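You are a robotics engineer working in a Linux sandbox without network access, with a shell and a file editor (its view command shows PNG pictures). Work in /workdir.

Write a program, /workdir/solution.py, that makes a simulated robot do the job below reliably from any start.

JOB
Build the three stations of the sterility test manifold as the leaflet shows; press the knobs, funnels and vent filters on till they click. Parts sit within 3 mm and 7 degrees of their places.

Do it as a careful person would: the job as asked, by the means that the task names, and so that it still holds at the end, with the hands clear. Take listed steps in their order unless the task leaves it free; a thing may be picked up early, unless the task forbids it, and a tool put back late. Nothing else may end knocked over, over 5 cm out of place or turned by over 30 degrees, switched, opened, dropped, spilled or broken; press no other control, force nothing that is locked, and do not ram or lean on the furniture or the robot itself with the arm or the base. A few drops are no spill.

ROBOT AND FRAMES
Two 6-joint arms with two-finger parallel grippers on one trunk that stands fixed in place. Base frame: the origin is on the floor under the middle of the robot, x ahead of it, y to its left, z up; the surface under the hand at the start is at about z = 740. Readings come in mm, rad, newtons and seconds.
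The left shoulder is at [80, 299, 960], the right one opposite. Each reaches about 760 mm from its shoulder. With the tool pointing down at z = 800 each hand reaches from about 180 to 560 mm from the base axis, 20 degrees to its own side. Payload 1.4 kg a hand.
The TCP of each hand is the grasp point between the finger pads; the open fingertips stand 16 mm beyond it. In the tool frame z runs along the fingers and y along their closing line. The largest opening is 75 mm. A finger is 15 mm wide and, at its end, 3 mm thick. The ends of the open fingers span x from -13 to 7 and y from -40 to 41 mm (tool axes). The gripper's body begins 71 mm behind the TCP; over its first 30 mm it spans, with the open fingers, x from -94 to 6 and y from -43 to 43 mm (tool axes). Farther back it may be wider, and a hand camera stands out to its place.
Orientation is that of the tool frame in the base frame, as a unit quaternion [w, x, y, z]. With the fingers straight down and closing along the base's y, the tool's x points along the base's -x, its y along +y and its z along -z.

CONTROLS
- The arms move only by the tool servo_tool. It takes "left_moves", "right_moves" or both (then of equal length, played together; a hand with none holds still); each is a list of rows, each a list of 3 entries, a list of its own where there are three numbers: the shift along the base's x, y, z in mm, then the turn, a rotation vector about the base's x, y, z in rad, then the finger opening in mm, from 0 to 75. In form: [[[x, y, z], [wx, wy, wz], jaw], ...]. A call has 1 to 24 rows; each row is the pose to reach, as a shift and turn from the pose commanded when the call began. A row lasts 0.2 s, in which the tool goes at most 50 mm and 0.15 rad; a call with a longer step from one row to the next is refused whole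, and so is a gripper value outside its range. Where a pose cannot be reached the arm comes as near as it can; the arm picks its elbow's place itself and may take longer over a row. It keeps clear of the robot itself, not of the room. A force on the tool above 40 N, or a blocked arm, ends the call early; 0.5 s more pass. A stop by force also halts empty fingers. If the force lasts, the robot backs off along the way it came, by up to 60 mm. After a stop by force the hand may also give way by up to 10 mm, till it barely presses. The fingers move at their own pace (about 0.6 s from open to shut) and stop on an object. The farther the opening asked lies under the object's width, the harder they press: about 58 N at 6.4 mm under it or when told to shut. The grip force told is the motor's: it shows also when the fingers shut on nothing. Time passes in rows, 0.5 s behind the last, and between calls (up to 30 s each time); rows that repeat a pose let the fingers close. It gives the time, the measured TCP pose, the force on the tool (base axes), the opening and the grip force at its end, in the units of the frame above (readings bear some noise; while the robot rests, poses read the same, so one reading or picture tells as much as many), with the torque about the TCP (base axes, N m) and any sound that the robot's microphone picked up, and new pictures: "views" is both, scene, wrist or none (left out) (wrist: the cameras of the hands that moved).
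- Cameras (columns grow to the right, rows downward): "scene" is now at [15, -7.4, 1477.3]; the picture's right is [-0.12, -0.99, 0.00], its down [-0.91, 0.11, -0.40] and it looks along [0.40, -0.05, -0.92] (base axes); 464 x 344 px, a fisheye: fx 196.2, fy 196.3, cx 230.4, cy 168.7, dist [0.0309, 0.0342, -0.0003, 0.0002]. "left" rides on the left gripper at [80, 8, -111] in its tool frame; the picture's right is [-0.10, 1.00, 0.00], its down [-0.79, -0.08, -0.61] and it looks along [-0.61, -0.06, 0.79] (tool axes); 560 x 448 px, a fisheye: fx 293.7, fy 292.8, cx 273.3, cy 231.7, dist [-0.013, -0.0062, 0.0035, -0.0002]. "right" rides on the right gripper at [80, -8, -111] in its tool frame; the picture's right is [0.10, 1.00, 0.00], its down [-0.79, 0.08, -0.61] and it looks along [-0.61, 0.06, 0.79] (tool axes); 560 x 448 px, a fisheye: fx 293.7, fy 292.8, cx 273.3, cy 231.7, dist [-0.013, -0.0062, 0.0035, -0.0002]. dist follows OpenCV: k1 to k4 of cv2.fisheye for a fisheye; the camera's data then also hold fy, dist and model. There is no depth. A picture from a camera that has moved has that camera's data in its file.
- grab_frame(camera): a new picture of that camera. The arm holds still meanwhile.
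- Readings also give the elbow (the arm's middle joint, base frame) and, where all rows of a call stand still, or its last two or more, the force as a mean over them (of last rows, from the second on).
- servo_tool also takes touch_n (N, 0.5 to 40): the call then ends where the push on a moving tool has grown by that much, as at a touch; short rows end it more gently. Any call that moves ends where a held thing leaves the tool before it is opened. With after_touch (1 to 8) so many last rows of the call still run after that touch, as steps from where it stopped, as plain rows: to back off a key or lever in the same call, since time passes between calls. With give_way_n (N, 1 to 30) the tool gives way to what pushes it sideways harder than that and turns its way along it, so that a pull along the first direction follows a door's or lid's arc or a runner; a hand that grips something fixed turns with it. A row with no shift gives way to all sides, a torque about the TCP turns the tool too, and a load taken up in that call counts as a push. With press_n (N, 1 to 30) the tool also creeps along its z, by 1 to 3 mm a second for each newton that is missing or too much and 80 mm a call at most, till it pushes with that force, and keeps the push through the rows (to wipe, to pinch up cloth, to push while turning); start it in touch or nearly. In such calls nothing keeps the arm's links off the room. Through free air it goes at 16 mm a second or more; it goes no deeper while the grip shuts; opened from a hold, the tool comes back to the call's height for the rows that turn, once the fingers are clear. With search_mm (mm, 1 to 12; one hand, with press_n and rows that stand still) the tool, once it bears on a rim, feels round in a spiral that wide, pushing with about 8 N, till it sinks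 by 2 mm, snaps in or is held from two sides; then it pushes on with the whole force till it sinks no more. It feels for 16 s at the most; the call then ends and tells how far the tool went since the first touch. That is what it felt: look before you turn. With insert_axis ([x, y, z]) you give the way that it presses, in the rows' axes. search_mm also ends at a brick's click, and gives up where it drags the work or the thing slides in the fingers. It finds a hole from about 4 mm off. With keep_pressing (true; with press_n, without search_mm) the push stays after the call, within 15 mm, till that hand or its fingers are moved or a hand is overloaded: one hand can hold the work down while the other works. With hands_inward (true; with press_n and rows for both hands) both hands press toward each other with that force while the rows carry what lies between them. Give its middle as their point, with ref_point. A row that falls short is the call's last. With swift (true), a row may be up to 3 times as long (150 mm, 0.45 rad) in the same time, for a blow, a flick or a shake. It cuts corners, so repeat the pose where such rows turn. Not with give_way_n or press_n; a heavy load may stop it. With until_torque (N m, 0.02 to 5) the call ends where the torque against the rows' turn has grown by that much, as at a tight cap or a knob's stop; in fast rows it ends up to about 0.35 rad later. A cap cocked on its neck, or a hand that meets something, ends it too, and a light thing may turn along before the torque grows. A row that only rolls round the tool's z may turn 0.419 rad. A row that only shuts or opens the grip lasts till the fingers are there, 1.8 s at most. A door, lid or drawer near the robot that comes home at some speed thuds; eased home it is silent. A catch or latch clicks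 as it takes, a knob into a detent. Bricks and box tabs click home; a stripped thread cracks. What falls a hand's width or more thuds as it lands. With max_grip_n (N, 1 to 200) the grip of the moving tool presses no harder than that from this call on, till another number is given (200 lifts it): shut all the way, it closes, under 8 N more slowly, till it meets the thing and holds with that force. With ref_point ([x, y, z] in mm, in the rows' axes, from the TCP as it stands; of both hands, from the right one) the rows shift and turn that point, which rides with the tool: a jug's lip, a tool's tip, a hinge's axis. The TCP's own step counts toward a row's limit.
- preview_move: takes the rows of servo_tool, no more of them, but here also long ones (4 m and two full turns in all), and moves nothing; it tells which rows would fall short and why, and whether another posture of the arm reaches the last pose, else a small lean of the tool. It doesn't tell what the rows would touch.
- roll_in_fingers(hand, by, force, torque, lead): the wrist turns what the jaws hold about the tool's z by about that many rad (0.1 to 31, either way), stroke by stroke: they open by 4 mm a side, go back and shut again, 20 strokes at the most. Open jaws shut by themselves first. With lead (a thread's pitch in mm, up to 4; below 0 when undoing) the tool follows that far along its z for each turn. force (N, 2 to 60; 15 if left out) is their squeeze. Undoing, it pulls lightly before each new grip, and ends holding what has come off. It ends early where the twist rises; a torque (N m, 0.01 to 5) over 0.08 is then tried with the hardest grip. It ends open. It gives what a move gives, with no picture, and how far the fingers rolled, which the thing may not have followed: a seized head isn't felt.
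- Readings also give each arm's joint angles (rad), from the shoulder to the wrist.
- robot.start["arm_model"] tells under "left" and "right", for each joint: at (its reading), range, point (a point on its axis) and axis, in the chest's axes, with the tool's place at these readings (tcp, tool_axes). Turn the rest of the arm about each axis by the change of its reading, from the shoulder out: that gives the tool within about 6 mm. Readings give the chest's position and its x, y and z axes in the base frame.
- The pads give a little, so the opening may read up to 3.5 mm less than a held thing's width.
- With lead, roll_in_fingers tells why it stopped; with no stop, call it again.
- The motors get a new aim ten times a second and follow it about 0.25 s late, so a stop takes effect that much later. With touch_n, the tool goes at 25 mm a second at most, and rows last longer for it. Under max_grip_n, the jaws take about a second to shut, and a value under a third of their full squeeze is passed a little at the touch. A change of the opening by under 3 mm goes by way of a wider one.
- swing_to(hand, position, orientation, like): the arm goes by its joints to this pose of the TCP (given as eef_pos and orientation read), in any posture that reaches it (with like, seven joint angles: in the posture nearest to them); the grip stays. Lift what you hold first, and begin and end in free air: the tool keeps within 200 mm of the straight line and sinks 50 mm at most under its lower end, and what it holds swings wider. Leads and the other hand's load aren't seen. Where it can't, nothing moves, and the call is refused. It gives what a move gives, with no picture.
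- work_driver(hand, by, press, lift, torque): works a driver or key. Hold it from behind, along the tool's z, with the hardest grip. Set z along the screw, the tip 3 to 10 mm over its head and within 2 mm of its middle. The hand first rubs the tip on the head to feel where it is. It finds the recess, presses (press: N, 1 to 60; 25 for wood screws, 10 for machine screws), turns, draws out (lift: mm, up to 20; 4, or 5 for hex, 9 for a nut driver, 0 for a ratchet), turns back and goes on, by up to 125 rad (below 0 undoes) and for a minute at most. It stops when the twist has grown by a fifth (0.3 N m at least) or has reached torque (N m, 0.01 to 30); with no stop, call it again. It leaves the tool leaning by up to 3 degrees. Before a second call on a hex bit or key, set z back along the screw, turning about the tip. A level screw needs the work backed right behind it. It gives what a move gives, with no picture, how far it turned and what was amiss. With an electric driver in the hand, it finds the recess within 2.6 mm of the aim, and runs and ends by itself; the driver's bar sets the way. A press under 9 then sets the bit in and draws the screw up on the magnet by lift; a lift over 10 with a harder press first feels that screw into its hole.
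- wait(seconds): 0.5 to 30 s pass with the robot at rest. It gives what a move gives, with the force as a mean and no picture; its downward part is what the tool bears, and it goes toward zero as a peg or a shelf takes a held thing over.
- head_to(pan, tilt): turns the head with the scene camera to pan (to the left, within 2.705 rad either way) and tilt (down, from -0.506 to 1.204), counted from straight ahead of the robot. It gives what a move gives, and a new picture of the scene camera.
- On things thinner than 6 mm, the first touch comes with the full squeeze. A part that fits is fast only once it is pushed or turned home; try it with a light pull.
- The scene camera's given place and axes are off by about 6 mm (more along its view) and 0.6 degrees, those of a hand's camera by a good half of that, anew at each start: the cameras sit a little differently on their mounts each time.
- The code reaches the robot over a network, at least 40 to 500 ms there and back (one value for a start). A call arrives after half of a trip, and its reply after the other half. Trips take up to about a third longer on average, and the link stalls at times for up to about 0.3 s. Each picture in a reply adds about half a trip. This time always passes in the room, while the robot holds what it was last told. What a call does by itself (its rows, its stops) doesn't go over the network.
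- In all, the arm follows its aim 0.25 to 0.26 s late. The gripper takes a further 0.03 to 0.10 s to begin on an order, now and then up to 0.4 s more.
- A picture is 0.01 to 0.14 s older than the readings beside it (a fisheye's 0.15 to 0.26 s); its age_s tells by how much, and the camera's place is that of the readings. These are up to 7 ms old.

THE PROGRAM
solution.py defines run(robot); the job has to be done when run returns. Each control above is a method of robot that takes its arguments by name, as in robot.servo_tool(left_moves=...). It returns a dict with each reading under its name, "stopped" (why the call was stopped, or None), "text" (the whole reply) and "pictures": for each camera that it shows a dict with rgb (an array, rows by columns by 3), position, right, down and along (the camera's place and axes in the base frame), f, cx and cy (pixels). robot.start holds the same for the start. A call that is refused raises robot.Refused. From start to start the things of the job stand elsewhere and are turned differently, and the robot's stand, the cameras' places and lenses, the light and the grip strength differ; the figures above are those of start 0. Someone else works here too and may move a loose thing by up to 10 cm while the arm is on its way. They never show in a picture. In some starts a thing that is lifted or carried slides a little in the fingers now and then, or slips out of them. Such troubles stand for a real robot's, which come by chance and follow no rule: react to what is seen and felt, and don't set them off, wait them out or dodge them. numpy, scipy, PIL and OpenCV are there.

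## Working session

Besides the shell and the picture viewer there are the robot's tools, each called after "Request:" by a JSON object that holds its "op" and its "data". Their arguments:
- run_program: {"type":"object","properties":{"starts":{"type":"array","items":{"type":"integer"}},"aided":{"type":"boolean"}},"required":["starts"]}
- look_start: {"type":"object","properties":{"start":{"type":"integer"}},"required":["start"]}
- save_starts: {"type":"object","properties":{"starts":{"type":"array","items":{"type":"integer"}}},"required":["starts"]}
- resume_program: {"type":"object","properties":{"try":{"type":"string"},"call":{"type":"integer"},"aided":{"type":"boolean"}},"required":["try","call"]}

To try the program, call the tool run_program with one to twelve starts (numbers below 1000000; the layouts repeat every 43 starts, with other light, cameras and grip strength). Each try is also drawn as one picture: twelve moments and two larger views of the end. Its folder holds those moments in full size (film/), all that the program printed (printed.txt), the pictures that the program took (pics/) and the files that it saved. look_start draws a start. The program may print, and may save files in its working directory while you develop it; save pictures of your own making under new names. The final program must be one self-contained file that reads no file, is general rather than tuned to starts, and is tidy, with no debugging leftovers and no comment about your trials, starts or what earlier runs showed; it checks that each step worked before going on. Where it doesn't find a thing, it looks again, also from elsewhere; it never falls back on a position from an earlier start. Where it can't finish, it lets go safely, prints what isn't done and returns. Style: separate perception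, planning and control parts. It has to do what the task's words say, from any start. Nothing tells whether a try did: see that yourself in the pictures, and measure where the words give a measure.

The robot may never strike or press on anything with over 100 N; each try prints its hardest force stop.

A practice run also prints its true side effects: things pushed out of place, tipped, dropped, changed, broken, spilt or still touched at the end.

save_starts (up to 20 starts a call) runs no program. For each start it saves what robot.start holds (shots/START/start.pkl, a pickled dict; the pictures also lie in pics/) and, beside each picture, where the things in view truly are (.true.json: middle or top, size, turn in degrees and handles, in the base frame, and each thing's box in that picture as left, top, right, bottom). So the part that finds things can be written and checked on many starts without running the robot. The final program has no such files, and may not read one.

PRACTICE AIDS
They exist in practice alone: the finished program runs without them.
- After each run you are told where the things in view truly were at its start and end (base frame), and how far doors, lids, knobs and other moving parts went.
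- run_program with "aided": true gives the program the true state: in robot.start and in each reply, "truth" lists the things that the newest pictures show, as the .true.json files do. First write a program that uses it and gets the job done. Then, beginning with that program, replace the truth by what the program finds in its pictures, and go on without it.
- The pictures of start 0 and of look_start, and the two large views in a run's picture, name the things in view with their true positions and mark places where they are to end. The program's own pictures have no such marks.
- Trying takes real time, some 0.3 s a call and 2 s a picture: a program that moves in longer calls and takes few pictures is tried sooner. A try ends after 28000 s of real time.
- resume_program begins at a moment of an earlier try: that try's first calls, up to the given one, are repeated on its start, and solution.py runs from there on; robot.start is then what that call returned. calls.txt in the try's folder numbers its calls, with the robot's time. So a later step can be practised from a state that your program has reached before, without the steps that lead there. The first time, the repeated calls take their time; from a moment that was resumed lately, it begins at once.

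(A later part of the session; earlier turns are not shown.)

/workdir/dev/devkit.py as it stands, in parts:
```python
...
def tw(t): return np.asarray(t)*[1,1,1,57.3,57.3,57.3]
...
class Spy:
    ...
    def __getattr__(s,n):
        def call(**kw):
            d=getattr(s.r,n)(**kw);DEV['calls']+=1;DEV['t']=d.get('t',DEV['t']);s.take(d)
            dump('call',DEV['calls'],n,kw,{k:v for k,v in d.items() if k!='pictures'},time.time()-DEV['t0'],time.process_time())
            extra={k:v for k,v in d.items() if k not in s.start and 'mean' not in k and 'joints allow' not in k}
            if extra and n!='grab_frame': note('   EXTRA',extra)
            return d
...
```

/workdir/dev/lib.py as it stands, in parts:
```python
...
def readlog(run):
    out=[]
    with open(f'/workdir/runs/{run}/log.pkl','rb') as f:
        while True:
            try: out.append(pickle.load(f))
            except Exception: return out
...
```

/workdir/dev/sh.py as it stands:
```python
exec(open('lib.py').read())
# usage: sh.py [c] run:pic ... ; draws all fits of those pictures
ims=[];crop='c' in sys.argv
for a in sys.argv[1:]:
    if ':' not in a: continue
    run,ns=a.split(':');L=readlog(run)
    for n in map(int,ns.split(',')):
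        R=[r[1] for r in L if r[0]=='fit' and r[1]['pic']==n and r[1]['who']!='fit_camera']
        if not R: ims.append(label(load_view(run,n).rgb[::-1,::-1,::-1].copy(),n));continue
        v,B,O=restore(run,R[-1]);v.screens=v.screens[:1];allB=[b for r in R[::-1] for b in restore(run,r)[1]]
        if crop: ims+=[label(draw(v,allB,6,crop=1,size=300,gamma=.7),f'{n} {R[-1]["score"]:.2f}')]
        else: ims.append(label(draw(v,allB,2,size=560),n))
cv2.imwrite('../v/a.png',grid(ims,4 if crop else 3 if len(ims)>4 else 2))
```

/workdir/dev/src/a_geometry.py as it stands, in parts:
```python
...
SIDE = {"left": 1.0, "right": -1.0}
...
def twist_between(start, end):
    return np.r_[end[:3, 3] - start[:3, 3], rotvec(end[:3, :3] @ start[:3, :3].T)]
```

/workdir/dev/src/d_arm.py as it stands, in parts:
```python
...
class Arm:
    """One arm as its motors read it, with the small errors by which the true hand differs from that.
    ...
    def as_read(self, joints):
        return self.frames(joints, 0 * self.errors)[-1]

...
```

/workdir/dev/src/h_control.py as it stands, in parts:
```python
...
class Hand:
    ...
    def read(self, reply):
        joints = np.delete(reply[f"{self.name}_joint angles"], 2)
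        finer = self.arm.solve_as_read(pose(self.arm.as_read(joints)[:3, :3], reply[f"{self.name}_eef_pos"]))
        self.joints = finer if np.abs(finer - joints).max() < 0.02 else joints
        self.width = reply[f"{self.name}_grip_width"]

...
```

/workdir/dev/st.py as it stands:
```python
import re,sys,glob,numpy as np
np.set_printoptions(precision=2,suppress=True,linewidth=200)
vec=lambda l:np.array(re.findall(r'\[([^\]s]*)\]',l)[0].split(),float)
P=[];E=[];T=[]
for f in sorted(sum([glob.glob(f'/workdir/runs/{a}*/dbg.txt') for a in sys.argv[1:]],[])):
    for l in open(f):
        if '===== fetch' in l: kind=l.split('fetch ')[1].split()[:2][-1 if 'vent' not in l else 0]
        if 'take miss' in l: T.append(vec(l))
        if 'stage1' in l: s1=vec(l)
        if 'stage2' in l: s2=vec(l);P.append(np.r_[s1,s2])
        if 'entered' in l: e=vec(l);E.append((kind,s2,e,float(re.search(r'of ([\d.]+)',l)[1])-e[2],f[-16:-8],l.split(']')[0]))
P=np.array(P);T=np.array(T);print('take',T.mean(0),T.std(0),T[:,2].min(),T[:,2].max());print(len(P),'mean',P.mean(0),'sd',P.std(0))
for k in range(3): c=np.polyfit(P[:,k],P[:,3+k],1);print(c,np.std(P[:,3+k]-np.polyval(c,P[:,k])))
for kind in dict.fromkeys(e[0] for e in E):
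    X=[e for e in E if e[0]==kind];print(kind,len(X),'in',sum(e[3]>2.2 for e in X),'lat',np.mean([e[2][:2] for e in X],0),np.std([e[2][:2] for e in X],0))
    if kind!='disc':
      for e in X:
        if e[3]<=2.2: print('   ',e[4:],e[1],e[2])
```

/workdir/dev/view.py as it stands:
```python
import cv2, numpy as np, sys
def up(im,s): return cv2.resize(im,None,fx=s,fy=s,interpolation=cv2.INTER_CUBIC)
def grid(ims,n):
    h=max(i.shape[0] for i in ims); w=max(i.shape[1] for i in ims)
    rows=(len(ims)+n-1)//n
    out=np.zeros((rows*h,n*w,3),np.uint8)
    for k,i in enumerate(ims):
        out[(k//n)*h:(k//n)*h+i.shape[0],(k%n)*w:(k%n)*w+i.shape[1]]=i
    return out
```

```bash
cd /workdir/runs; cat > ../dev/w.sh <<'E'
# w.sh run a b [pattern-to-drop]
awk -F'[][ ]' -v a=$2 -v b=$3 '$2>=a && $2<=b' /workdir/runs/$1/dbg.txt | grep -v "${4:-zzzz}" | sed 's/  */ /g' | cut -c1-${W:-135}
E
sh ../dev/w.sh 014_start16 30 275 "register\|held pic\|stage1\|slid\|replan\|closed"
```

```text
[30 68s] found filter base ['[362. 256. 770.] t1 s0.62 e10.7', '[356. 362. 770.] t0 s0.60 e10.5', '[616. 237. 762.] t45 s0.56 e6.8']
[30 68s] found membrane disc ['[476. 461. 748.] t2 s0.60 e8.4', '[649. 396. 748.] t3 s0.63 e7.3', '[357. 447. 748.] t3 s0.59 e7.2']
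[30 68s] found vent filter ['[ 396. -336. 762.] t4 s0.62 e10.7', '[ 369. -198. 758.] t32 s0.59 e8.6', '[ 631. -413. 754.] t6 s0.55 e6.1
[30 68s] found filter funnel ['[ 545. -189. 779.] t0 s0.63 e10.8', '[ 632. -342. 775.] t1 s0.57 e8.1', '[ 543. -479. 775.] t2 s0.53 e7.
[30 68s] found funnel lid ['[ 325. -402. 755.] t9 s0.63 e9.7', '[ 422. -495. 752.] t1 s0.59 e8.7', '[ 321. -283. 755.] t9 s0.56 e7.4']
[30 68s] found valve knob ['[415. 119. 762.] t2 s0.63 e8.7', '[282. 187. 762.] t1 s0.63 e7.8', '[374. 89. 751.] t91 s0.54 e6.1']
[30 68s] ===== fetch valve knob 0.9 left [415.38 119.42 739.92] [0.51 0.6 1.88 0.35 1.65 0.21]
[33 105s] refit valve knob pic 33 score 0.66 like 1.00 n 173 tilt 1.1 [414.57 118.77 739.62] [-0.81 -0.66 -0.3 0.35 2.68 0.01]
[33 105s] refit valve knob pic 33 score 0.51 like 1.00 n 177 tilt 90.9 [375.31 65.83 751.94] [ 0.68 -0.54 0.27 -0.13 0. 0.37]
[36 109s] refit valve knob pic 36 score 0.64 like 1.00 n 167 tilt 1.7 [414.81 120.21 739.4 ] [ 0.24 1.44 -0.23 0.33 0.55 -0. ]
[39 112s] take miss [ 0.89 0.01 -0.03]
[41 115s] ===== deliver 0.4 -85.0 [312.03 -73.14 770.5 ] [1.01 0.73 1.49 0.61 1.58 0.02] slant 15
[49 125s] stage2 off [1.14 0.37 1.24] tilt 0.1 bias [-0.22 0.02 0. ]
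[50 127s] entered [-0.52 0.2 8.49] of 15.0 force [-0.2 -0.3 -0.8]
[52 130s] EXTRA {'heard': 'snap'}
[52 130s] pressed 8 [-1.22 -0.45 -1.03] force [-0. 0.1 -7.4]
[56 135s] refit valve knob pic 56 score 0.66 like 1.00 n 172 tilt 1.2 [311.53 -73.91 770.85] [-0.32 -0.19 0.35 0.28 1.12 -0. ]
[56 135s] CHECK valve knob home True clicked True
[56 135s] ===== fetch valve knob 1.2 right [282.43 186.53 739.37] [ 1.13 1.03 1.11 0.65 1.56 -0.09]
[61 149s] refit valve knob pic 61 score 0.64 like 1.00 n 168 tilt 0.7 [280.7 186.51 739.88] [-1.73 -0.02 0.51 0.28 1.07 -0.01]
[64 152s] refit valve knob pic 64 score 0.60 like 1.00 n 167 tilt 1.3 [281.11 186.18 739.75] [ 0.41 -0.33 -0.12 -0.38 0.41 -0. ]
[67 156s] take miss [ 0.28 -0.52 0.7 ]
[69 159s] ===== deliver 0.6 0.0 [394.63 -92.25 770.5 ] [0.54 0.47 1.98 0.32 1.58 0.02] slant 23
[77 169s] stage2 off [ 2.52 -0.46 2.08] tilt 0.2 bias [-0.25 0.01 0. ]
[86 179s] stage2 off [ 0.48 -0.06 -1.05] tilt 0.3 bias [-0.25 0.02 0. ]
[87 181s] entered [ 0.48 -0.23 11.08] of 15.0 force [ 0.5 0.4 -2.2]
[88 182s] EXTRA {'heard': 'snap'}
[92 186s] refit valve knob pic 92 score 0.61 like 1.00 n 161 tilt 1.1 [394.34 -91.65 770.77] [-0.21 -0.02 0.27 0.08 1.11 0. ]
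[92 186s] CHECK valve knob home True clicked True
[92 186s] ===== fetch valve knob 9.7 left [375.31 65.83 751.94] [ 0.71 0.74 1.7 0.65 1.57 -0.83]
[96 202s] refit valve knob pic 96 score 0.57 like 1.00 n 173 tilt 91.7 [373.85 66.81 752.61] [-1.45 0.98 0.67 -0.71 -0.07 -2.4 ]
[96 202s] found valve knob ['[374. 89. 752.] t92 s0.58 e4.3', '[375. 100. 767.] t6 s0.41 e2.3']
[99 210s] refit valve knob pic 99 score 0.63 like 1.00 n 171 tilt 91.9 [373.5 67.55 752.85] [-0.09 0.75 0.3 -0.26 0.01 0.34]
[103 215s] take miss [ 0.88 -0.36 -0.55]
[105 218s] ===== deliver 9.9 None [295.35 75.35 745.25] [ 1.08 0.63 2.08 0.45 1.98 -1.29] slant 24
[111 231s] set down [ 0.09 0.53 -0.62] [ 0.9 -0.3 -1.2]
[114 235s] ===== fetch valve knob 3.7 left [295.35 75.35 745.25] [0.37 0.79 1.84 0.74 1.13 1.11]
[117 245s] refit valve knob pic 117 score 0.48 like 1.00 n 159 tilt 80.5 [293.69 84.61 748.71] [-1.67 9.26 3.46 -9.6 9.47 0.22]
[117 245s] found valve knob ['[309. 100. 752.] t82 s0.48 e2.9', '[ 313. -121. 753.] t62 s0.78 e2.9']
[120 254s] refit valve knob pic 120 score 0.39 like 1.00 n 162 tilt 81.7 [292.81 84.51 748.46] [-0.83 -0.08 -0.68 0.21 -0.2 -0.05]
[123 258s] take miss [-0.07 -0.07 0.58]
[125 260s] ===== deliver 4.7 85.0 [ 477.7 -110.49 770.5 ] [ 0.79 0.82 1.62 -0.24 1.54 -0.01] slant 52
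[134 276s] stage2 off [ 1.42 -0.47 2.73] tilt 0.8 bias [-0.3 0.03 0. ]
[135 278s] entered [ 1.13 0.09 12.75] of 15.0 force [ 1.2 -1.4 -1.9]
[137 282s] pressed 8 [-0.74 -1.03 -1.4 ] force [-0.3 0.4 -7.1]
[138 285s] EXTRA {'stops so far': 1, 'stopped in row 7 (left hand)': 'the arm was blocked; the commanded pose is now the measured one'}
[139 286s] EXTRA {'stops so far': 1}
[139 286s] SETBACK the left arm stopped: stopped in row 7 (left hand): the arm was blocked; the commanded pose is now the measured one
[139 286s] ===== deliver 5.6 85.0 [ 477.09 -110.87 770.5 ] [ 0.8 0.81 1.68 -0.34 1.55 -0.02] slant 54
[140 287s] EXTRA {'stops so far': 1}
[142 289s] EXTRA {'stops so far': 1}
[144 291s] EXTRA {'stops so far': 1}
[145 291s] stage2 off [-5.94 0.96 -2.63] tilt 6.4 bias [ 0.3 -0.03 -0. ]
[146 293s] EXTRA {'stops so far': 1}
[147 294s] EXTRA {'stops so far': 1}
[149 297s] EXTRA {'stops so far': 1}
[151 299s] EXTRA {'stops so far': 1}
[152 299s] stage2 off [-3.46 1.35 -4.51] tilt 1.8 bias [ 1.77 -0.24 -0. ]
[153 301s] EXTRA {'stops so far': 1}
[154 302s] EXTRA {'stops so far': 1}
[156 305s] EXTRA {'stops so far': 1}
[158 307s] EXTRA {'stops so far': 1}
[159 307s] stage2 off [-3.43 0.69 -3.44] tilt 2.1 bias [-2.18 0.32 0. ]
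[160 308s] EXTRA {'stops so far': 1}
[161 310s] EXTRA {'stops so far': 1}
[163 312s] EXTRA {'stops so far': 1}
[165 314s] EXTRA {'stops so far': 1}
[166 314s] stage2 off [-4.56 -0.39 -2.72] tilt 3.2 bias [-0.79 0.13 0. ]
[167 316s] EXTRA {'stops so far': 1}
[168 318s] EXTRA {'stops so far': 1}
[168 318s] SETBACK the valve knob does not go into its seat
[168 318s] ===== deliver 9.2 None [295. 215.71 745.25] [ 0.74 0.5 2.22 0.48 1.76 -0.82] slant 13
[169 327s] EXTRA {'stops so far': 1}
[170 328s] EXTRA {'stops so far': 1}
[172 330s] EXTRA {'stops so far': 1}
[173 332s] EXTRA {'stops so far': 1}
[174 333s] EXTRA {'stops so far': 1}
[175 334s] EXTRA {'stops so far': 1}
[175 334s] set down [-1.72 0.44 1.34] [ 2.5 1.9 -7.2]
[176 335s] EXTRA {'stops so far': 1}
[177 337s] EXTRA {'stops so far': 1}
[178 338s] EXTRA {'stops so far': 1}
[178 338s] ===== fetch valve knob 4.2 left [295. 215.71 745.25] [ 0.83 0.74 1.97 0.77 1.93 -0.67]
[179 340s] EXTRA {'stops so far': 1}
[180 340s] refit filter base pic 180 score 0.64 like 1.00 n 258 tilt 1.4 [362.3 256.72 746.54] [0.18 0.43 0.7 0.9 0.28 0.01]
[180 340s] refit valve knob pic 180 score 0.55 like 1.00 n 180 tilt 67.6 [290.4 215.15 745.69] [-4.6 -0.56 0.44 0.5 -1.98 -4.67]
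[180 340s] found valve knob ['[288. 194. 754.] t67 s0.55 e4.0']
[181 343s] EXTRA {'stops so far': 1}
[182 345s] EXTRA {'stops so far': 1}
[183 345s] refit valve knob pic 183 score 0.39 like 1.00 n 171 tilt 70.6 [283.77 208.41 747.31] [-6.53 -6.73 1.72 3.01 -0.6 -0.78]
[184 347s] EXTRA {'stops so far': 1}
[184 347s] take miss [-1.84 0.57 -1.76]
[185 348s] EXTRA {'stops so far': 1}
[186 350s] EXTRA {'stops so far': 1}
[187 350s] refit valve knob pic 187 score 0.37 like 1.00 n 169 tilt 72.4 [284.14 208.45 747.49] [ 0.36 0.04 0.18 1.74 -0.69 -1.41]
[188 351s] EXTRA {'stops so far': 1}
[188 351s] take miss [-1.74 -0.03 -0.84]
[189 353s] EXTRA {'stops so far': 1}
[190 354s] EXTRA {'stops so far': 1}
[190 354s] ===== deliver 2.1 85.0 [ 476.95 -110.41 770.5 ] [0.8 0.9 1.34 0.15 1.57 0.01] slant 41
[191 360s] EXTRA {'stops so far': 1}
[192 362s] EXTRA {'stops so far': 1}
[193 362s] SETBACK the valve knob has turned in the fingers
[193 362s] ===== deliver 5.5 85.0 [ 477.37 -110.35 770.5 ] [ 0.79 0.81 1.67 -0.33 1.55 0.02] slant 54
[194 364s] EXTRA {'stops so far': 1}
[196 367s] EXTRA {'stops so far': 1}
[198 369s] EXTRA {'stops so far': 1}
[199 369s] stage2 off [-6.05 1.9 -3.27] tilt 6.2 bias [ 0.3 -0.03 -0. ]
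[200 370s] EXTRA {'stops so far': 1}
[201 372s] EXTRA {'stops so far': 1}
[203 375s] EXTRA {'stops so far': 1}
[205 377s] EXTRA {'stops so far': 1}
[206 377s] stage2 off [-3.6 0.36 -4.55] tilt 2.1 bias [ 1.77 -0.21 -0. ]
[207 379s] EXTRA {'stops so far': 1}
[208 380s] EXTRA {'stops so far': 1}
[210 382s] EXTRA {'stops so far': 1}
[212 384s] EXTRA {'stops so far': 1}
[213 384s] stage2 off [-5.22 0.94 -2.68] tilt 4.7 bias [-2.18 0.29 0. ]
[214 386s] EXTRA {'stops so far': 1}
[215 388s] EXTRA {'stops so far': 1}
[217 390s] EXTRA {'stops so far': 1}
[219 392s] EXTRA {'stops so far': 1}
[220 392s] stage2 off [-6.44 1.03 -2.37] tilt 6.2 bias [-0.78 0.12 0. ]
[221 393s] EXTRA {'stops so far': 1}
[222 395s] EXTRA {'stops so far': 1}
[222 395s] SETBACK the valve knob does not go into its seat
[222 395s] ===== deliver 9.0 None [295. 215.71 745.25] [ 0.69 0.46 2.24 0.47 1.68 -0.81] slant 8
[223 405s] EXTRA {'stops so far': 1}
[224 406s] EXTRA {'stops so far': 1}
[226 408s] EXTRA {'stops so far': 1}
[227 409s] EXTRA {'stops so far': 1}
[228 410s] EXTRA {'stops so far': 1}
[229 411s] EXTRA {'stops so far': 1}
[229 411s] set down [-3.19 1.39 1.82] [ 2.6 1.8 -8. ]
[230 412s] EXTRA {'stops so far': 1}
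[231 414s] EXTRA {'stops so far': 1}
[232 416s] EXTRA {'stops so far': 1}
[232 416s] ===== fetch valve knob 6.0 right [295. 215.71 745.25] [ 1.04 0.92 1.45 0.22 1.26 -0.37]
[233 421s] EXTRA {'stops so far': 1}
[234 423s] EXTRA {'stops so far': 1}
[235 429s] EXTRA {'stops so far': 1}
[236 431s] EXTRA {'stops so far': 1}
[237 431s] refit filter base pic 237 score 0.57 like 1.00 n 256 tilt 1.2 [362.54 258.76 745.59] [ 0.24 2.04 -0.95 -0.17 -0.04 -0. ]
[237 431s] refit valve knob pic 237 score 0.56 like 1.00 n 142 tilt 66.0 [289.61 215.97 744.12] [-5.39 0.26 -1.12 -1. 1.08 2.53]
[237 431s] found valve knob ['[291. 194. 754.] t65 s0.56 e3.7']
[238 435s] EXTRA {'stops so far': 1}
[239 436s] EXTRA {'stops so far': 1}
[240 436s] refit valve knob pic 240 score 0.56 like 1.00 n 116 tilt 65.3 [291.15 215.76 743.35] [ 1.33 0.93 -1.13 0.21 0.04 0.07]
[241 437s] EXTRA {'stops so far': 1}
[242 438s] EXTRA {'stops so far': 1}
[243 440s] EXTRA {'stops so far': 1}
[243 440s] take miss [1.57 0.82 0.61]
[244 441s] EXTRA {'stops so far': 1}
[245 443s] EXTRA {'stops so far': 1}
[245 443s] ===== deliver 1.8 85.0 [ 476.72 -110.78 770.5 ] [ 0.69 0.92 1.38 0.9 2.11 -1.48] slant 30
[246 448s] EXTRA {'stops so far': 1}
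[247 449s] EXTRA {'stops so far': 1}
[249 451s] EXTRA {'stops so far': 1}
[250 456s] EXTRA {'stops so far': 1}
[251 462s] EXTRA {'stops so far': 1}
[252 463s] EXTRA {'stops so far': 1}
[253 464s] EXTRA {'stops so far': 1}
[253 464s] overview [(0.53, array([406.56, -42.67, 743.22])), (0.6, array([459.58, 289.33, 744.31])), (0.56, array([ 463.51, -271.64, 7
[253 464s] SETBACK the manifold is not where it was
[253 464s] ===== deliver 1.9 85.0 [ 480.26 -106.12 770.5 ] [ 0.7 0.95 1.33 0.92 2.13 -1.47] slant 31
[254 474s] EXTRA {'stops so far': 1}
[255 479s] EXTRA {'stops so far': 1}
[256 481s] EXTRA {'stops so far': 1}
[258 482s] EXTRA {'stops so far': 1}
[259 488s] EXTRA {'stops so far': 1}
[260 493s] EXTRA {'stops so far': 1}
[261 495s] EXTRA {'stops so far': 1}
[262 496s] EXTRA {'stops so far': 1}
[262 496s] overview [(0.53, array([406.48, -42.57, 743.27])), (0.6, array([459.6 , 289.37, 744.35])), (0.56, array([ 463.58, -271.61, 7
[262 496s] SETBACK the manifold is not where it was
[262 496s] ===== deliver 6.6 None [ 295. -195. 740.] [0.02 0.71 2. 0.83 1.18 0.83] slant 31
[263 509s] EXTRA {'stops so far': 1}
[265 511s] EXTRA {'stops so far': 1}
[266 513s] EXTRA {'stops so far': 1}
[267 514s] EXTRA {'stops so far': 1}
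[268 515s] EXTRA {'stops so far': 1}
[268 515s] set down [ 0.22 0. -2.34] [-0.5 0.8 -1.3]
[269 516s] EXTRA {'stops so far': 1}
[270 517s] EXTRA {'stops so far': 1}
[271 519s] EXTRA {'stops so far': 1}
[271 519s] ===== fetch valve knob 2.6 right [ 295. -195. 740.] [ 0.37 0.16 2.6 0.04 1.47 -0.27]
[272 524s] EXTRA {'stops so far': 1}
[273 524s] refit vent filter pic 273 score 0.73 like 1.00 n 174 tilt 38.7 [ 381. -192.35 745.78] [ 5.44 3.09 -1.15 2.22 -6. -0.41]
[273 524s] refit funnel lid pic 273 score 0.67 like 1.00 n 241 tilt 10.5 [ 324.95 -281.79 742.52] [ 2.58 1.73 -1.29 0.97 -1.53 0.18]
[273 524s] refit valve knob pic 273 score 0.65 like 1.00 n 167 tilt 1.3 [ 297.59 -196.39 739.48] [ 2.59 -1.39 -0.52 -1.32 0.08 -0. ]
[274 526s] EXTRA {'stops so far': 1}
[275 527s] EXTRA {'stops so far': 1}
```

```bash
cd /workdir/runs; sh ../dev/w.sh 014_start17 275 280; sh ../dev/w.sh 014_start17 434 530 "register\|found [vm]\|found filter"
```

```text
[277 559s] register manifold pic 277 score 0.57 n 1227 surprise 2.5 [-1.04 -0.79 -0.06 -0.16 -0.01 -0.03]
[277 559s] refit filter base pic 277 score 0.49 like 0.85 n 255 tilt 0.5 [562.77 61.04 771.85] [ 0.26 -0.3 -0.15 -0.34 -0.3 0. ]
[277 559s] refit membrane disc pic 277 score 0.67 like 1.00 n 186 tilt 1.4 [562.2 61.21 804.48] [-0.39 -0.02 0.13 1.24 1.41 -0. ]
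[277 559s] CHECK membrane disc home True clicked False
[277 559s] ===== fetch membrane disc 10.9 left [748.76 307.32 740.97] [-0.02 1.4 0.57 0.37 1.53 0.05]
[279 567s] refit membrane disc pic 279 score 0.19 like 0.00 n 169 tilt 13.6 [747.2 321.8 739.28] [-1.56 14.47 -1.68 -7.18 8.87 0.29]
[279 567s] found membrane disc ['[740. 363. 748.] t1 s0.64 e5.9']
[279 567s] SETBACK things have moved round the membrane disc
[279 567s] ===== fetch membrane disc 8.4 left [740.12 363.45 740.73] [-0.11 1.42 0.54 0.37 1.47 -0.02]
[436 854s] refit filter funnel pic 436 score 0.42 like 1.00 n 329 tilt 0.4 [562.05 -23.43 800.51] [-0.33 -0.12 -0.19 0.23 -0.39 -0. ]
[436 854s] refit funnel lid pic 436 score 0.59 like 1.00 n 244 tilt 0.8 [561.13 -22.97 861.84] [-0.51 0.7 0.34 0.01 -0.42 -0. ]
[436 854s] CHECK funnel lid home True clicked False
[436 854s] ===== fetch funnel lid 6.1 right [ 483.11 -320.6 746.09] [-0.1 0.52 2.32 -0.44 1.42 -0.17]
[438 859s] refit funnel lid pic 438 score 0.68 like 0.49 n 245 tilt 0.8 [ 481.96 -320.61 745.75] [-1.15 -0.01 -0.35 0.45 -0.59 0.01]
[438 859s] found funnel lid ['[ 489. -117. 754.] t159 s0.53 e3.3']
[438 859s] SETBACK things have moved round the funnel lid
[438 859s] ===== fetch funnel lid 7.0 right [ 420.49 -410.26 739.12] [-0.31 0.68 1.8 0.55 1.61 0.11]
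[440 870s] refit funnel lid pic 440 score 0.69 like 1.00 n 241 tilt 0.4 [ 418.6 -410.5 739.7] [-1.89 -0.24 0.58 0.36 0.33 0. ]
[440 870s] replan funnel lid 7.0 right [ 418.6 -410.5 739.7] [-0.31 0.69 1.79 0.56 1.6 0.11]
[443 877s] refit funnel lid pic 443 score 0.71 like 1.00 n 255 tilt 0.5 [ 418.4 -410.18 740.22] [-0.2 0.31 0.52 -0.03 -0.08 -0. ]
[447 884s] take miss [ 0.33 0.47 -0.05]
[448 886s] closed 53.0 54.7
[449 888s] ===== deliver 7.3 None [355. 75. 740.] [0.9 1.06 1.07 0.92 1.58 0.06] slant 7
[452 899s] held pic 452 score 0.60 n 232 in tool [-0.2 0.05 0.49 0.39 0.01 -0.02]
[456 907s] set down [-0.18 0.34 -1.39] [ 0.3 0.4 -0.2]
[459 912s] ===== fetch funnel lid 2.5 left [355. 75. 740.] [0.66 0.48 2.18 0.05 1.51 0.03]
[463 925s] refit vent filter pic 463 score 0.57 like 0.96 n 207 tilt 3.9 [352.09 -37.46 737.75] [ 1.44 -2.26 0.31 -2.08 -3.15 0.07]
[463 925s] refit funnel lid pic 463 score 0.65 like 1.00 n 266 tilt 1.3 [356.06 74.22 737.59] [ 1.06 -0.78 -2.41 -0.82 -0.97 0. ]
[463 925s] replan funnel lid 2.8 left [356.06 74.22 737.59] [0.66 0.48 2.19 0.03 1.51 0.03]
[466 930s] refit funnel lid pic 466 score 0.59 like 1.00 n 275 tilt 0.8 [355.46 75.11 737.81] [-0.6 0.89 0.22 0.27 0.35 -0. ]
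[469 935s] take miss [ 0.25 -0.22 -0.38]
[470 937s] closed 53.2 54.7
[471 939s] ===== deliver 0.9 -85.0 [561.94 146.12 861.7 ] [0.3 0.81 1.05 0.86 1.54 0.08] slant 23
[473 943s] held pic 473 score 0.52 n 258 in tool [-0.46 -0.08 -0.24 -0.31 0.3 0.05]
[473 943s] refit filter funnel pic 473 score 0.53 like 1.00 n 295 tilt 0.1 [561.29 146.7 800.45] [-0.27 0.27 -0.25 0.12 0.03 -0. ]
[476 948s] held pic 476 score 0.48 n 256 in tool [-0.38 0.09 0.39 -0.31 -0.25 0.11]
[476 948s] refit filter funnel pic 476 score 0.60 like 1.00 n 255 tilt 0.1 [560.76 146.42 800.84] [-0.53 0.28 0.14 0.07 0.1 -0. ]
[476 948s] stage1 off [ 1.6 3.36 -0.04] tilt 0.5
[479 952s] held pic 479 score 0.49 n 256 in tool [-0.15 -0.13 0.32 0.18 -0.07 -0.06]
[479 952s] refit filter funnel pic 479 score 0.59 like 1.00 n 241 tilt 0.2 [560.44 146.2 800.85] [-0.63 0.23 0.15 0.02 0.18 -0. ]
[479 952s] stage2 off [-0.09 0.05 0.58] tilt 0.2 bias [-0.24 0.01 0. ]
[480 956s] entered [0.25 0.16 2.28] of 7.0 force [ 0. -0.2 -0.4]
[481 957s] slid [ 0.15 0.18 -1.21] force [ 0.1 -0.2 -0.6]
[482 959s] pressed 4 [-0.18 1.39 -2.62] force [-0.3 -0.2 -3.2]
[486 964s] refit filter funnel pic 486 score 0.37 like 1.00 n 327 tilt 0.1 [560.37 146.21 800.73] [-0.48 0.14 0.03 -0.04 -0.06 -0. ]
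[486 964s] refit funnel lid pic 486 score 0.55 like 1.00 n 244 tilt 0.5 [560.13 145.78 860.93] [-0.17 -0.47 -0.79 -0.39 -0.28 -0. ]
[486 964s] CHECK funnel lid home True clicked False
[486 964s] ===== fetch funnel lid 13.0 right [ 488.55 -112.55 765.39] [ 0.29 0.86 1.46 0.68 1.05 -1.25]
[490 981s] refit funnel lid pic 490 score 0.22 like 1.00 n 212 tilt 146.7 [ 483.85 -106.06 771.7 ] [ -4.7 6.48 6.32 -11.94 -3.26 1.29]
[490 981s] found funnel lid []
[490 981s] SETBACK things have moved round the funnel lid
[493 994s] overview [(0.55, array([558.81, 60.85, 740.45])), (0.65, array([517.44, 333.62, 743.23])), (0.68, array([ 520.63, -226.06, 7
[520 1072s] found funnel lid ['[ 484. -321. 758.] t1 s0.72 e13.3']
[520 1072s] ===== fetch funnel lid 6.9 right [ 484.2 -321.1 745.84] [-0.06 0.53 2.33 -0.48 1.54 -0.05]
[522 1088s] refit funnel lid pic 522 score 0.68 like 0.49 n 244 tilt 0.9 [ 484.82 -320.89 745.65] [ 0.62 0.21 -0.19 0.54 -0.34 0.01]
[522 1088s] found funnel lid ['[ 678. -139. 750.] t12 s0.52 e2.9', '[ 471. -116. 755.] t161 s0.53 e2.8', '[671. 42. 756.] t9 s0.53 e2.2
[522 1088s] SETBACK things have moved round the funnel lid
[522 1088s] ===== fetch funnel lid 10.4 right [ 675.17 -138.66 738.59] [0.28 1.25 0.83 0.4 1.73 0.25]
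[524 1098s] refit vent filter pic 524 score 0.72 like 0.95 n 205 tilt 2.5 [ 679.94 -196.93 740.4 ] [-0.62 1.73 -0.97 -0.95 2.87 -0.06]
[524 1098s] refit funnel lid pic 524 score 0.34 like 0.98 n 236 tilt 27.7 [ 680.29 -138.11 744.76] [ 5.12 0.55 6.17 1.7 15.15 0.27]
[524 1098s] found funnel lid []
[524 1098s] SETBACK things have moved round the funnel lid
[526 1108s] overview [(0.55, array([558.75, 60.91, 740.5 ])), (0.65, array([517.37, 333.49, 743.29])), (0.68, array([ 520.99, -226.01, 
```

```bash
cd /workdir/dev; sed -i "s/and 'joints allow' not in k}/and 'joints allow' not in k and k!='stops so far'}/" devkit.py; rm ../v/a.png; python3 sh.py 014_start16:120,134,145,183,248 014_start17:522; sh w.sh 014_start16 134 146 EXTRA;  sh w.sh 014_start16 247 249 EXTRA; sh w.sh 014_start16 256 258 EXTRA; cat c4.py; python3 c4.py 014_start16 128 145
```

```text
[134 276s] register manifold pic 134 score 0.51 n 452 surprise 0.6 [ 0.1 -0.34 0.3 0.07 0.05 0.12]
[134 276s] held pic 134 score 0.61 n 139 in tool [ 0.06 0.04 -0.12 -0.03 0.05 0.03]
[134 276s] stage2 off [ 1.42 -0.47 2.73] tilt 0.8 bias [-0.3 0.03 0. ]
[135 278s] entered [ 1.13 0.09 12.75] of 15.0 force [ 1.2 -1.4 -1.9]
[136 280s] slid [1.32 0.06 2.39] force [ 3.3 -3.4 -4.3]
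[137 282s] pressed 8 [-0.74 -1.03 -1.4 ] force [-0.3 0.4 -7.1]
[139 286s] SETBACK the left arm stopped: stopped in row 7 (left hand): the arm was blocked; the commanded pose is now the measured one
[139 286s] ===== deliver 5.6 85.0 [ 477.09 -110.87 770.5 ] [ 0.8 0.81 1.68 -0.34 1.55 -0.02] slant 54
[141 287s] register manifold pic 141 score 0.55 n 430 surprise 5.8 [-1.6 -1.58 -0.48 0.04 -0.01 -0.16]
[141 287s] held pic 141 score 0.61 n 140 in tool [ 0.11 0.01 -0.1 0.07 0.1 -0.04]
[143 289s] register manifold pic 143 score 0.53 n 481 surprise 0.7 [-0.45 -0.36 0.37 0.12 0.03 0.09]
[143 289s] held pic 143 score 0.62 n 140 in tool [ 0.06 0.04 -0.18 -0.05 0.06 0.06]
[143 289s] stage1 off [-7. -0.14 -2.41] tilt 1.8
[145 291s] register manifold pic 145 score 0.50 n 461 surprise 0.6 [ 0.04 -0.53 0.21 0.12 0. 0.01]
[145 291s] held pic 145 score 0.60 n 118 in tool [ 2.1 0.1 -1.93 -0. 4.41 -0.01]
[145 291s] stage2 off [-5.94 0.96 -2.63] tilt 6.4 bias [ 0.3 -0.03 -0. ]
[248 449s] held pic 248 score 0.75 n 113 in tool [-0.92 0.23 -0.88 0.05 -1.05 0.02]
[257 481s] held pic 257 score 0.75 n 113 in tool [-0.09 0.02 -0.04 -0.03 -0.12 -0.01]
exec(open('lib.py').read())
np.set_printoptions(precision=1,suppress=True,linewidth=220,formatter={'float':'{:5.1f}'.format})
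L=readlog(sys.argv[1]);A={n:Arm(n) for n in SIDE};n=0
for r,q in zip(L,L[1:]):
    if r[0]=='call': n=r[1];rep=r[4]
    if r[0]=='move' and q[0]=='moved' and int(sys.argv[2])<=n<=int(sys.argv[3]):
        _,h,j0,a0,aims,who=r;j1=q[1];a=A[h];p=lambda j:a.as_read(j)[:3,3]
        rr=unit((p(j1)-a.links[0])*[1,1,0]);M=np.array([rr,np.cross(a.side*UP,rr),UP])
        print(f'{n:3} {who:6}{len(aims):2} da',1e3*(aims[-1]-a0),'off',1e3*(aims[-1]-j1),'dA',M@(p(aims[-1])-p(a0)),'off',M@(p(aims[-1])-p(j1)))
129 slide  4 da [ 19.8  37.6  89.2 -172.2  26.7   2.7] off [  1.3   7.4   1.4  -8.9   1.3  -3.2] dA [ -0.6  -7.2 -26.5] off [  0.3  -0.4  -3.1]
130 creep  2 da [  1.7  14.9  -8.5  -6.4  -0.0   0.0] off [  1.1   8.3  -5.2 -12.3  -0.6  -3.2] dA [  2.0  -1.0  -4.0] off [  2.7  -0.6  -0.5]
132 creep  2 da [  3.0  12.6  -7.6  -5.0  -0.0   0.0] off [  2.6   5.1  -3.0 -11.3  -1.8   1.0] dA [  1.7  -1.8  -3.3] off [  2.2  -1.9   0.2]
133 creep  2 da [  3.3   7.2   4.4 -11.6   0.0   0.0] off [  1.3   4.8   5.6 -14.5  -1.4   1.2] dA [ -0.3  -2.0  -3.7] off [  0.1  -1.1  -2.3]
135 creep  7 da [  0.3  20.6  15.6 -36.2   0.0   0.0] off [  1.1   8.6   4.0  -7.8  -1.9  -0.1] dA [ -1.5  -0.2 -11.2] off [ -1.1  -0.9  -5.0]
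136 creep  5 da [  0.2  36.0   3.7 -39.7   0.0   0.0] off [  0.6  20.0   2.9 -17.1  -2.8   0.7] dA [  0.3  -0.1 -14.8] off [ -1.0  -0.8  -9.4]
137 press  8 da [  0.3  36.3  34.4 157.2   2.2   0.2] off [ -0.1  52.0  33.0 141.9   2.7   0.3] dA [-48.3   0.1 -55.9] off [-47.6   0.3 -61.6]
138 press  7 da [  1.5  46.3  31.8 101.3  -3.1   0.9] off [  1.3 101.8  64.2 251.2  -2.6   2.2] dA [-45.1  -1.4 -43.7] off [-94.4  -1.3 -108.5]
140 route  4 da [-22.6 -123.7 -35.3 159.1 -19.1  -5.4] off [ -6.2 -12.4  -9.2  -4.2  -0.8   0.9] dA [ -1.6  10.3  55.5] off [  4.6   3.5  11.3]
142 slide  4 da [  1.0  51.9  22.3 -66.8  -4.6  -3.2] off [ -8.0   0.8  -4.0 -17.3  -6.1  -2.8] dA [ -0.6  -1.2 -26.2] off [  4.1   3.8   4.1]
144 creep  4 da [  4.0  35.2 -27.1  -8.2  -0.0   0.0] off [ -3.6   1.9 -13.3 -12.1   2.3  -2.5] dA [  5.6  -2.3  -8.1] off [  6.0   2.7   6.1]
```

View /workdir/v/a.png

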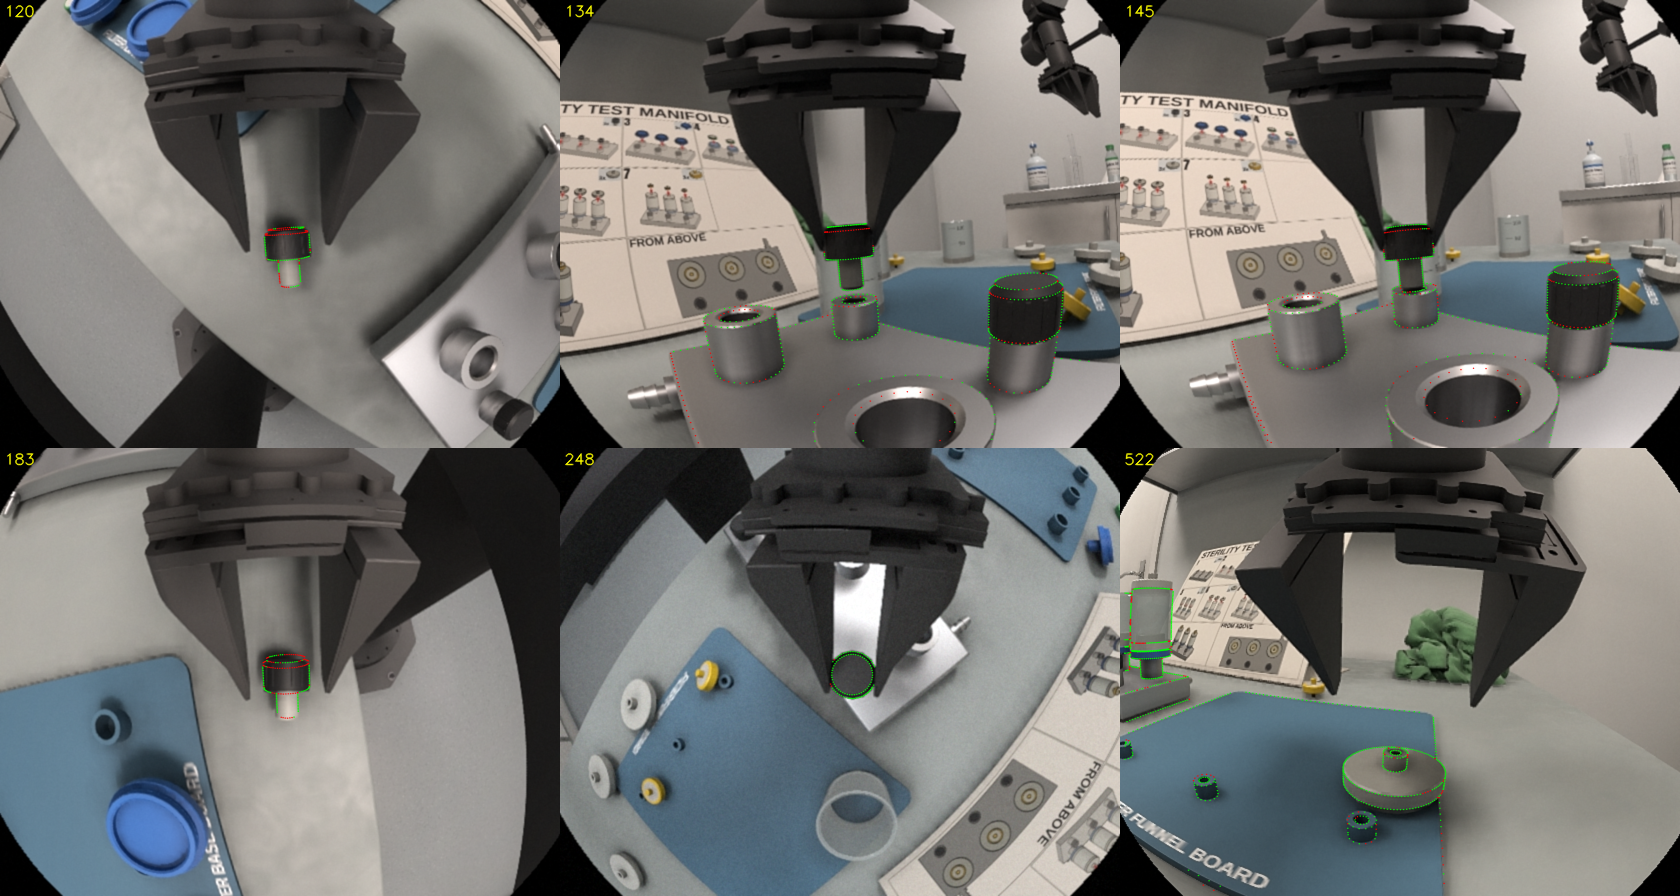

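```bash
cd /workdir/dev; cat > c8.py <<'E'
exec(open('lib.py').read())
L=readlog('014_start16')
for r in L:
    if r[0]=='call' and r[1] in (137,138,139): print(r[1],r[4]['left_eef_pos'],r[4]['left_joint angles'],r[4]['left_ft_force'])
    if r[0]=='call' and r[1]==138: print(r[4]['text'][:900])
A={n:Arm(n) for n in SIDE}
for run in ('014_start16','014_start17','014_start4','014_start12'):
  L=readlog(run);D={}
  for r,q in zip(L,L[1:]):
    if r[0]=='call': n=r[1]
    if r[0]=='move' and q[0]=='moved' and r[5] in('route',):
        a=A[r[1]];D.setdefault((r[1],n//200),[]).append(tw(twist_between(a.as_read(q[1]),a.as_read(r[4][-1]))))
  for k in sorted(D): print(run,k,len(D[k]),np.median(D[k],0))
E
python3 c8.py; python3 st.py 014
```

```text
137 [465.9, -121.5, 814.0] [0.801, 0.815, 0.0, 1.669, -0.326, 1.555, -0.023] [0.1, -0.8, 6.6]
138 [467.3, -122.5, 817.2] [0.801, 0.813, 0.0, 1.669, -0.335, 1.557, -0.024] [-1.1, 3.2, 2.3]
t: 284.8
left_eef_pos: [467.3, -122.5, 817.2]
left_orientation: [0.439, 0.356, 0.804, -0.186]
left_ft_force: [-1.1, 3.2, 2.3]
left_torque: [-0.04, 0.0, 0.0]
left_grip_width: 22.2
left_finger_force: 53.9
left_joint angles: [0.801, 0.813, 0.0, 1.669, -0.335, 1.557, -0.024]
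left_elbow: [207.1, 148.2, 1142.0]
right_eef_pos: [270.9, -540.8, 978.8]
right_orientation: [0.0, 0.422, 0.906, -0.002]
right_ft_force: [0.3, -0.1, 0.9]
right_torque: [-0.05, 0.02, 0.02]
right_grip_width: 34.4
right_finger_force: 0.1
right_joint angles: [-0.852, 0.354, 0.0, 1.41, 1.374, 1.574, 0.021]
right_elbow: [134.0, -383.9, 1207.9]
left joints allow a turn about the tool's z of: [1.92, -2.094]
chest position: [-0.1, -0.0, 960.1]
chest axes: [[1.0, 0.0, 0.0001], [0.0, 1.0, -0.0001], [-0.0001, 0.0001, 1.0]]
head pan, tilt: [0.0, 1.1]
stops so far: 1
stopped in row 7 (left hand): the arm was blocked; the commanded pose
139 [467.2, -122.4, 816.9] [0.801, 0.813, 0.0, 1.669, -0.333, 1.557, -0.024] [-1.8, 2.2, 1.8]
014_start16 ('left', 0) 27 [ 0.46 -0.4   0.5  -0.05 -0.12 -0.02]
014_start16 ('left', 1) 12 [ 3.93 -0.38  5.9   0.36 -0.64  0.02]
014_start16 ('left', 2) 13 [ 3.56 -1.45  6.65 -0.05 -0.9   0.05]
014_start16 ('right', 0) 13 [ 0.4  -0.71  0.1  -0.03 -0.04 -0.11]
014_start16 ('right', 1) 17 [-1.19  1.    1.4  -0.06 -0.01  0.01]
014_start16 ('right', 2) 5 [-0.68  1.19  3.64  0.31 -0.1   0.18]
014_start16 ('right', 3) 19 [-0.77  0.97  0.6   0.11  0.17  0.14]
014_start17 ('left', 0) 23 [-0.47 -0.11 -0.24 -0.1   0.1   0.11]
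014_start17 ('left', 1) 13 [ 0.12 -0.62  1.5  -0.02  0.04  0.07]
014_start17 ('left', 2) 27 [-0.15  0.1   0.21  0.07  0.13  0.1 ]
014_start17 ('left', 3) 7 [-0.38  0.91 -0.04  0.03  0.32  0.01]
014_start17 ('right', 0) 11 [ 0.7   0.6  -0.3  -0.03 -0.09 -0.17]
014_start17 ('right', 1) 6 [ 0.59  0.2   0.36 -0.21 -0.07 -0.01]
014_start17 ('right', 2) 39 [-0.19  0.3   0.48 -0.03  0.07 -0.04]
014_start17 ('right', 3) 3 [ 0.44  1.5   1.   -0.1  -0.1  -0.2 ]
014_start4 ('left', 0) 23 [ 0.11  0.7   1.   -0.07 -0.14 -0.14]
014_start4 ('left', 1) 7 [-1.7  -0.6  -1.3   0.09  0.06 -0.02]
014_start4 ('left', 2) 4 [-1.28  0.73  0.41  0.1  -0.17 -0.08]
014_start4 ('right', 0) 15 [-0.63 -0.88  1.3  -0.12 -0.04 -0.13]
014_start4 ('right', 1) 12 [ 0.97 -0.08  0.7   0.03 -0.3  -0.02]
014_start4 ('right', 2) 19 [ 0.12 -0.37  0.23 -0.07  0.06 -0.1 ]
014_start12 ('left', 0) 20 [-0.2  -0.15 -0.78  0.04  0.01 -0.05]
014_start12 ('left', 1) 9 [ 0.62 -0.41  0.85 -0.14  0.01 -0.05]
014_start12 ('left', 2) 3 [ 1.   -1.2  -2.39 -0.08 -0.05  0.07]
014_start12 ('right', 0) 19 [-0.2  -0.3   0.    0.04 -0.04 -0.02]
014_start12 ('right', 1) 8 [ 0.1   2.03  2.26  0.2  -0.34  0.33]
014_start12 ('right', 2) 15 [-0.87  1.22 -1.56  0.04  0.32 -0.02]
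take [-0.59  0.07 -0.76] [1.47 0.6  1.5 ] -7.04 1.64
98 mean [-1.21  0.68 -1.15 -0.67  0.48 -0.19] sd [2.45 1.27 2.05 1.8  0.83 1.88]
[ 0.35 -0.25] 1.5867458956998284
[0.15 0.38] 0.8044432050330866
[-0.24 -0.47] 1.8146322382005244
knob 13 in 11 lat [0.55 0.14] [0.78 0.37]
    ('_start12', '[123 260s') [-2.16  0.41 -0.78] [-0.96  0.37 13.93]
    ('_start17', '[102 234s') [-1.17 -0.09 -2.5 ] [ 1.81 -0.43 14.45]
base 12 in 11 lat [ 0.54 -0.26] [0.71 0.72]
    ('_start12', '[177 334s') [-0.88  0.72 -1.1 ] [ 1.21 -0.04 19.7 ]
disc 13 in 7 lat [ 0.81 -0.16] [1.09 0.57]
funnel 12 in 8 lat [0.05 0.19] [0.81 0.52]
    ('_start12', '[402 633s') [-0.6  -0.1   1.12] [1.27 0.45 8.78]
    ('_start17', '[342 674s') [-0.7   0.32  0.5 ] [1.68 0.87 8.29]
    ('_start17', '[370 727s') [-1.77  0.8  -0.64] [ 0.69 -0.67  8.72]
    ('4_start4', '[395 620s') [-0.98  0.96  1.16] [ 0.53 -0.18  8.29]
lid 12 in 10 lat [0.06 0.17] [0.54 0.32]
    ('_start17', '[427 841s') [-0.63 -0.21 -5.34] [ 0.35 -0.23  6.48]
    ('_start17', '[626 1383s') [-0.88  1.72 -1.19] [0.71 0.12 6.07]
vent 12 in 10 lat [0.28 0.16] [0.52 0.29]
    ('_start17', '[691 1496s') [0.37 2.27 2.36] [ 1.45 -0.23  7.23]
    ('4_start4', '[573 881s') [-0.35 -0.14 -1.4 ] [0.13 0.21 8.78]
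```

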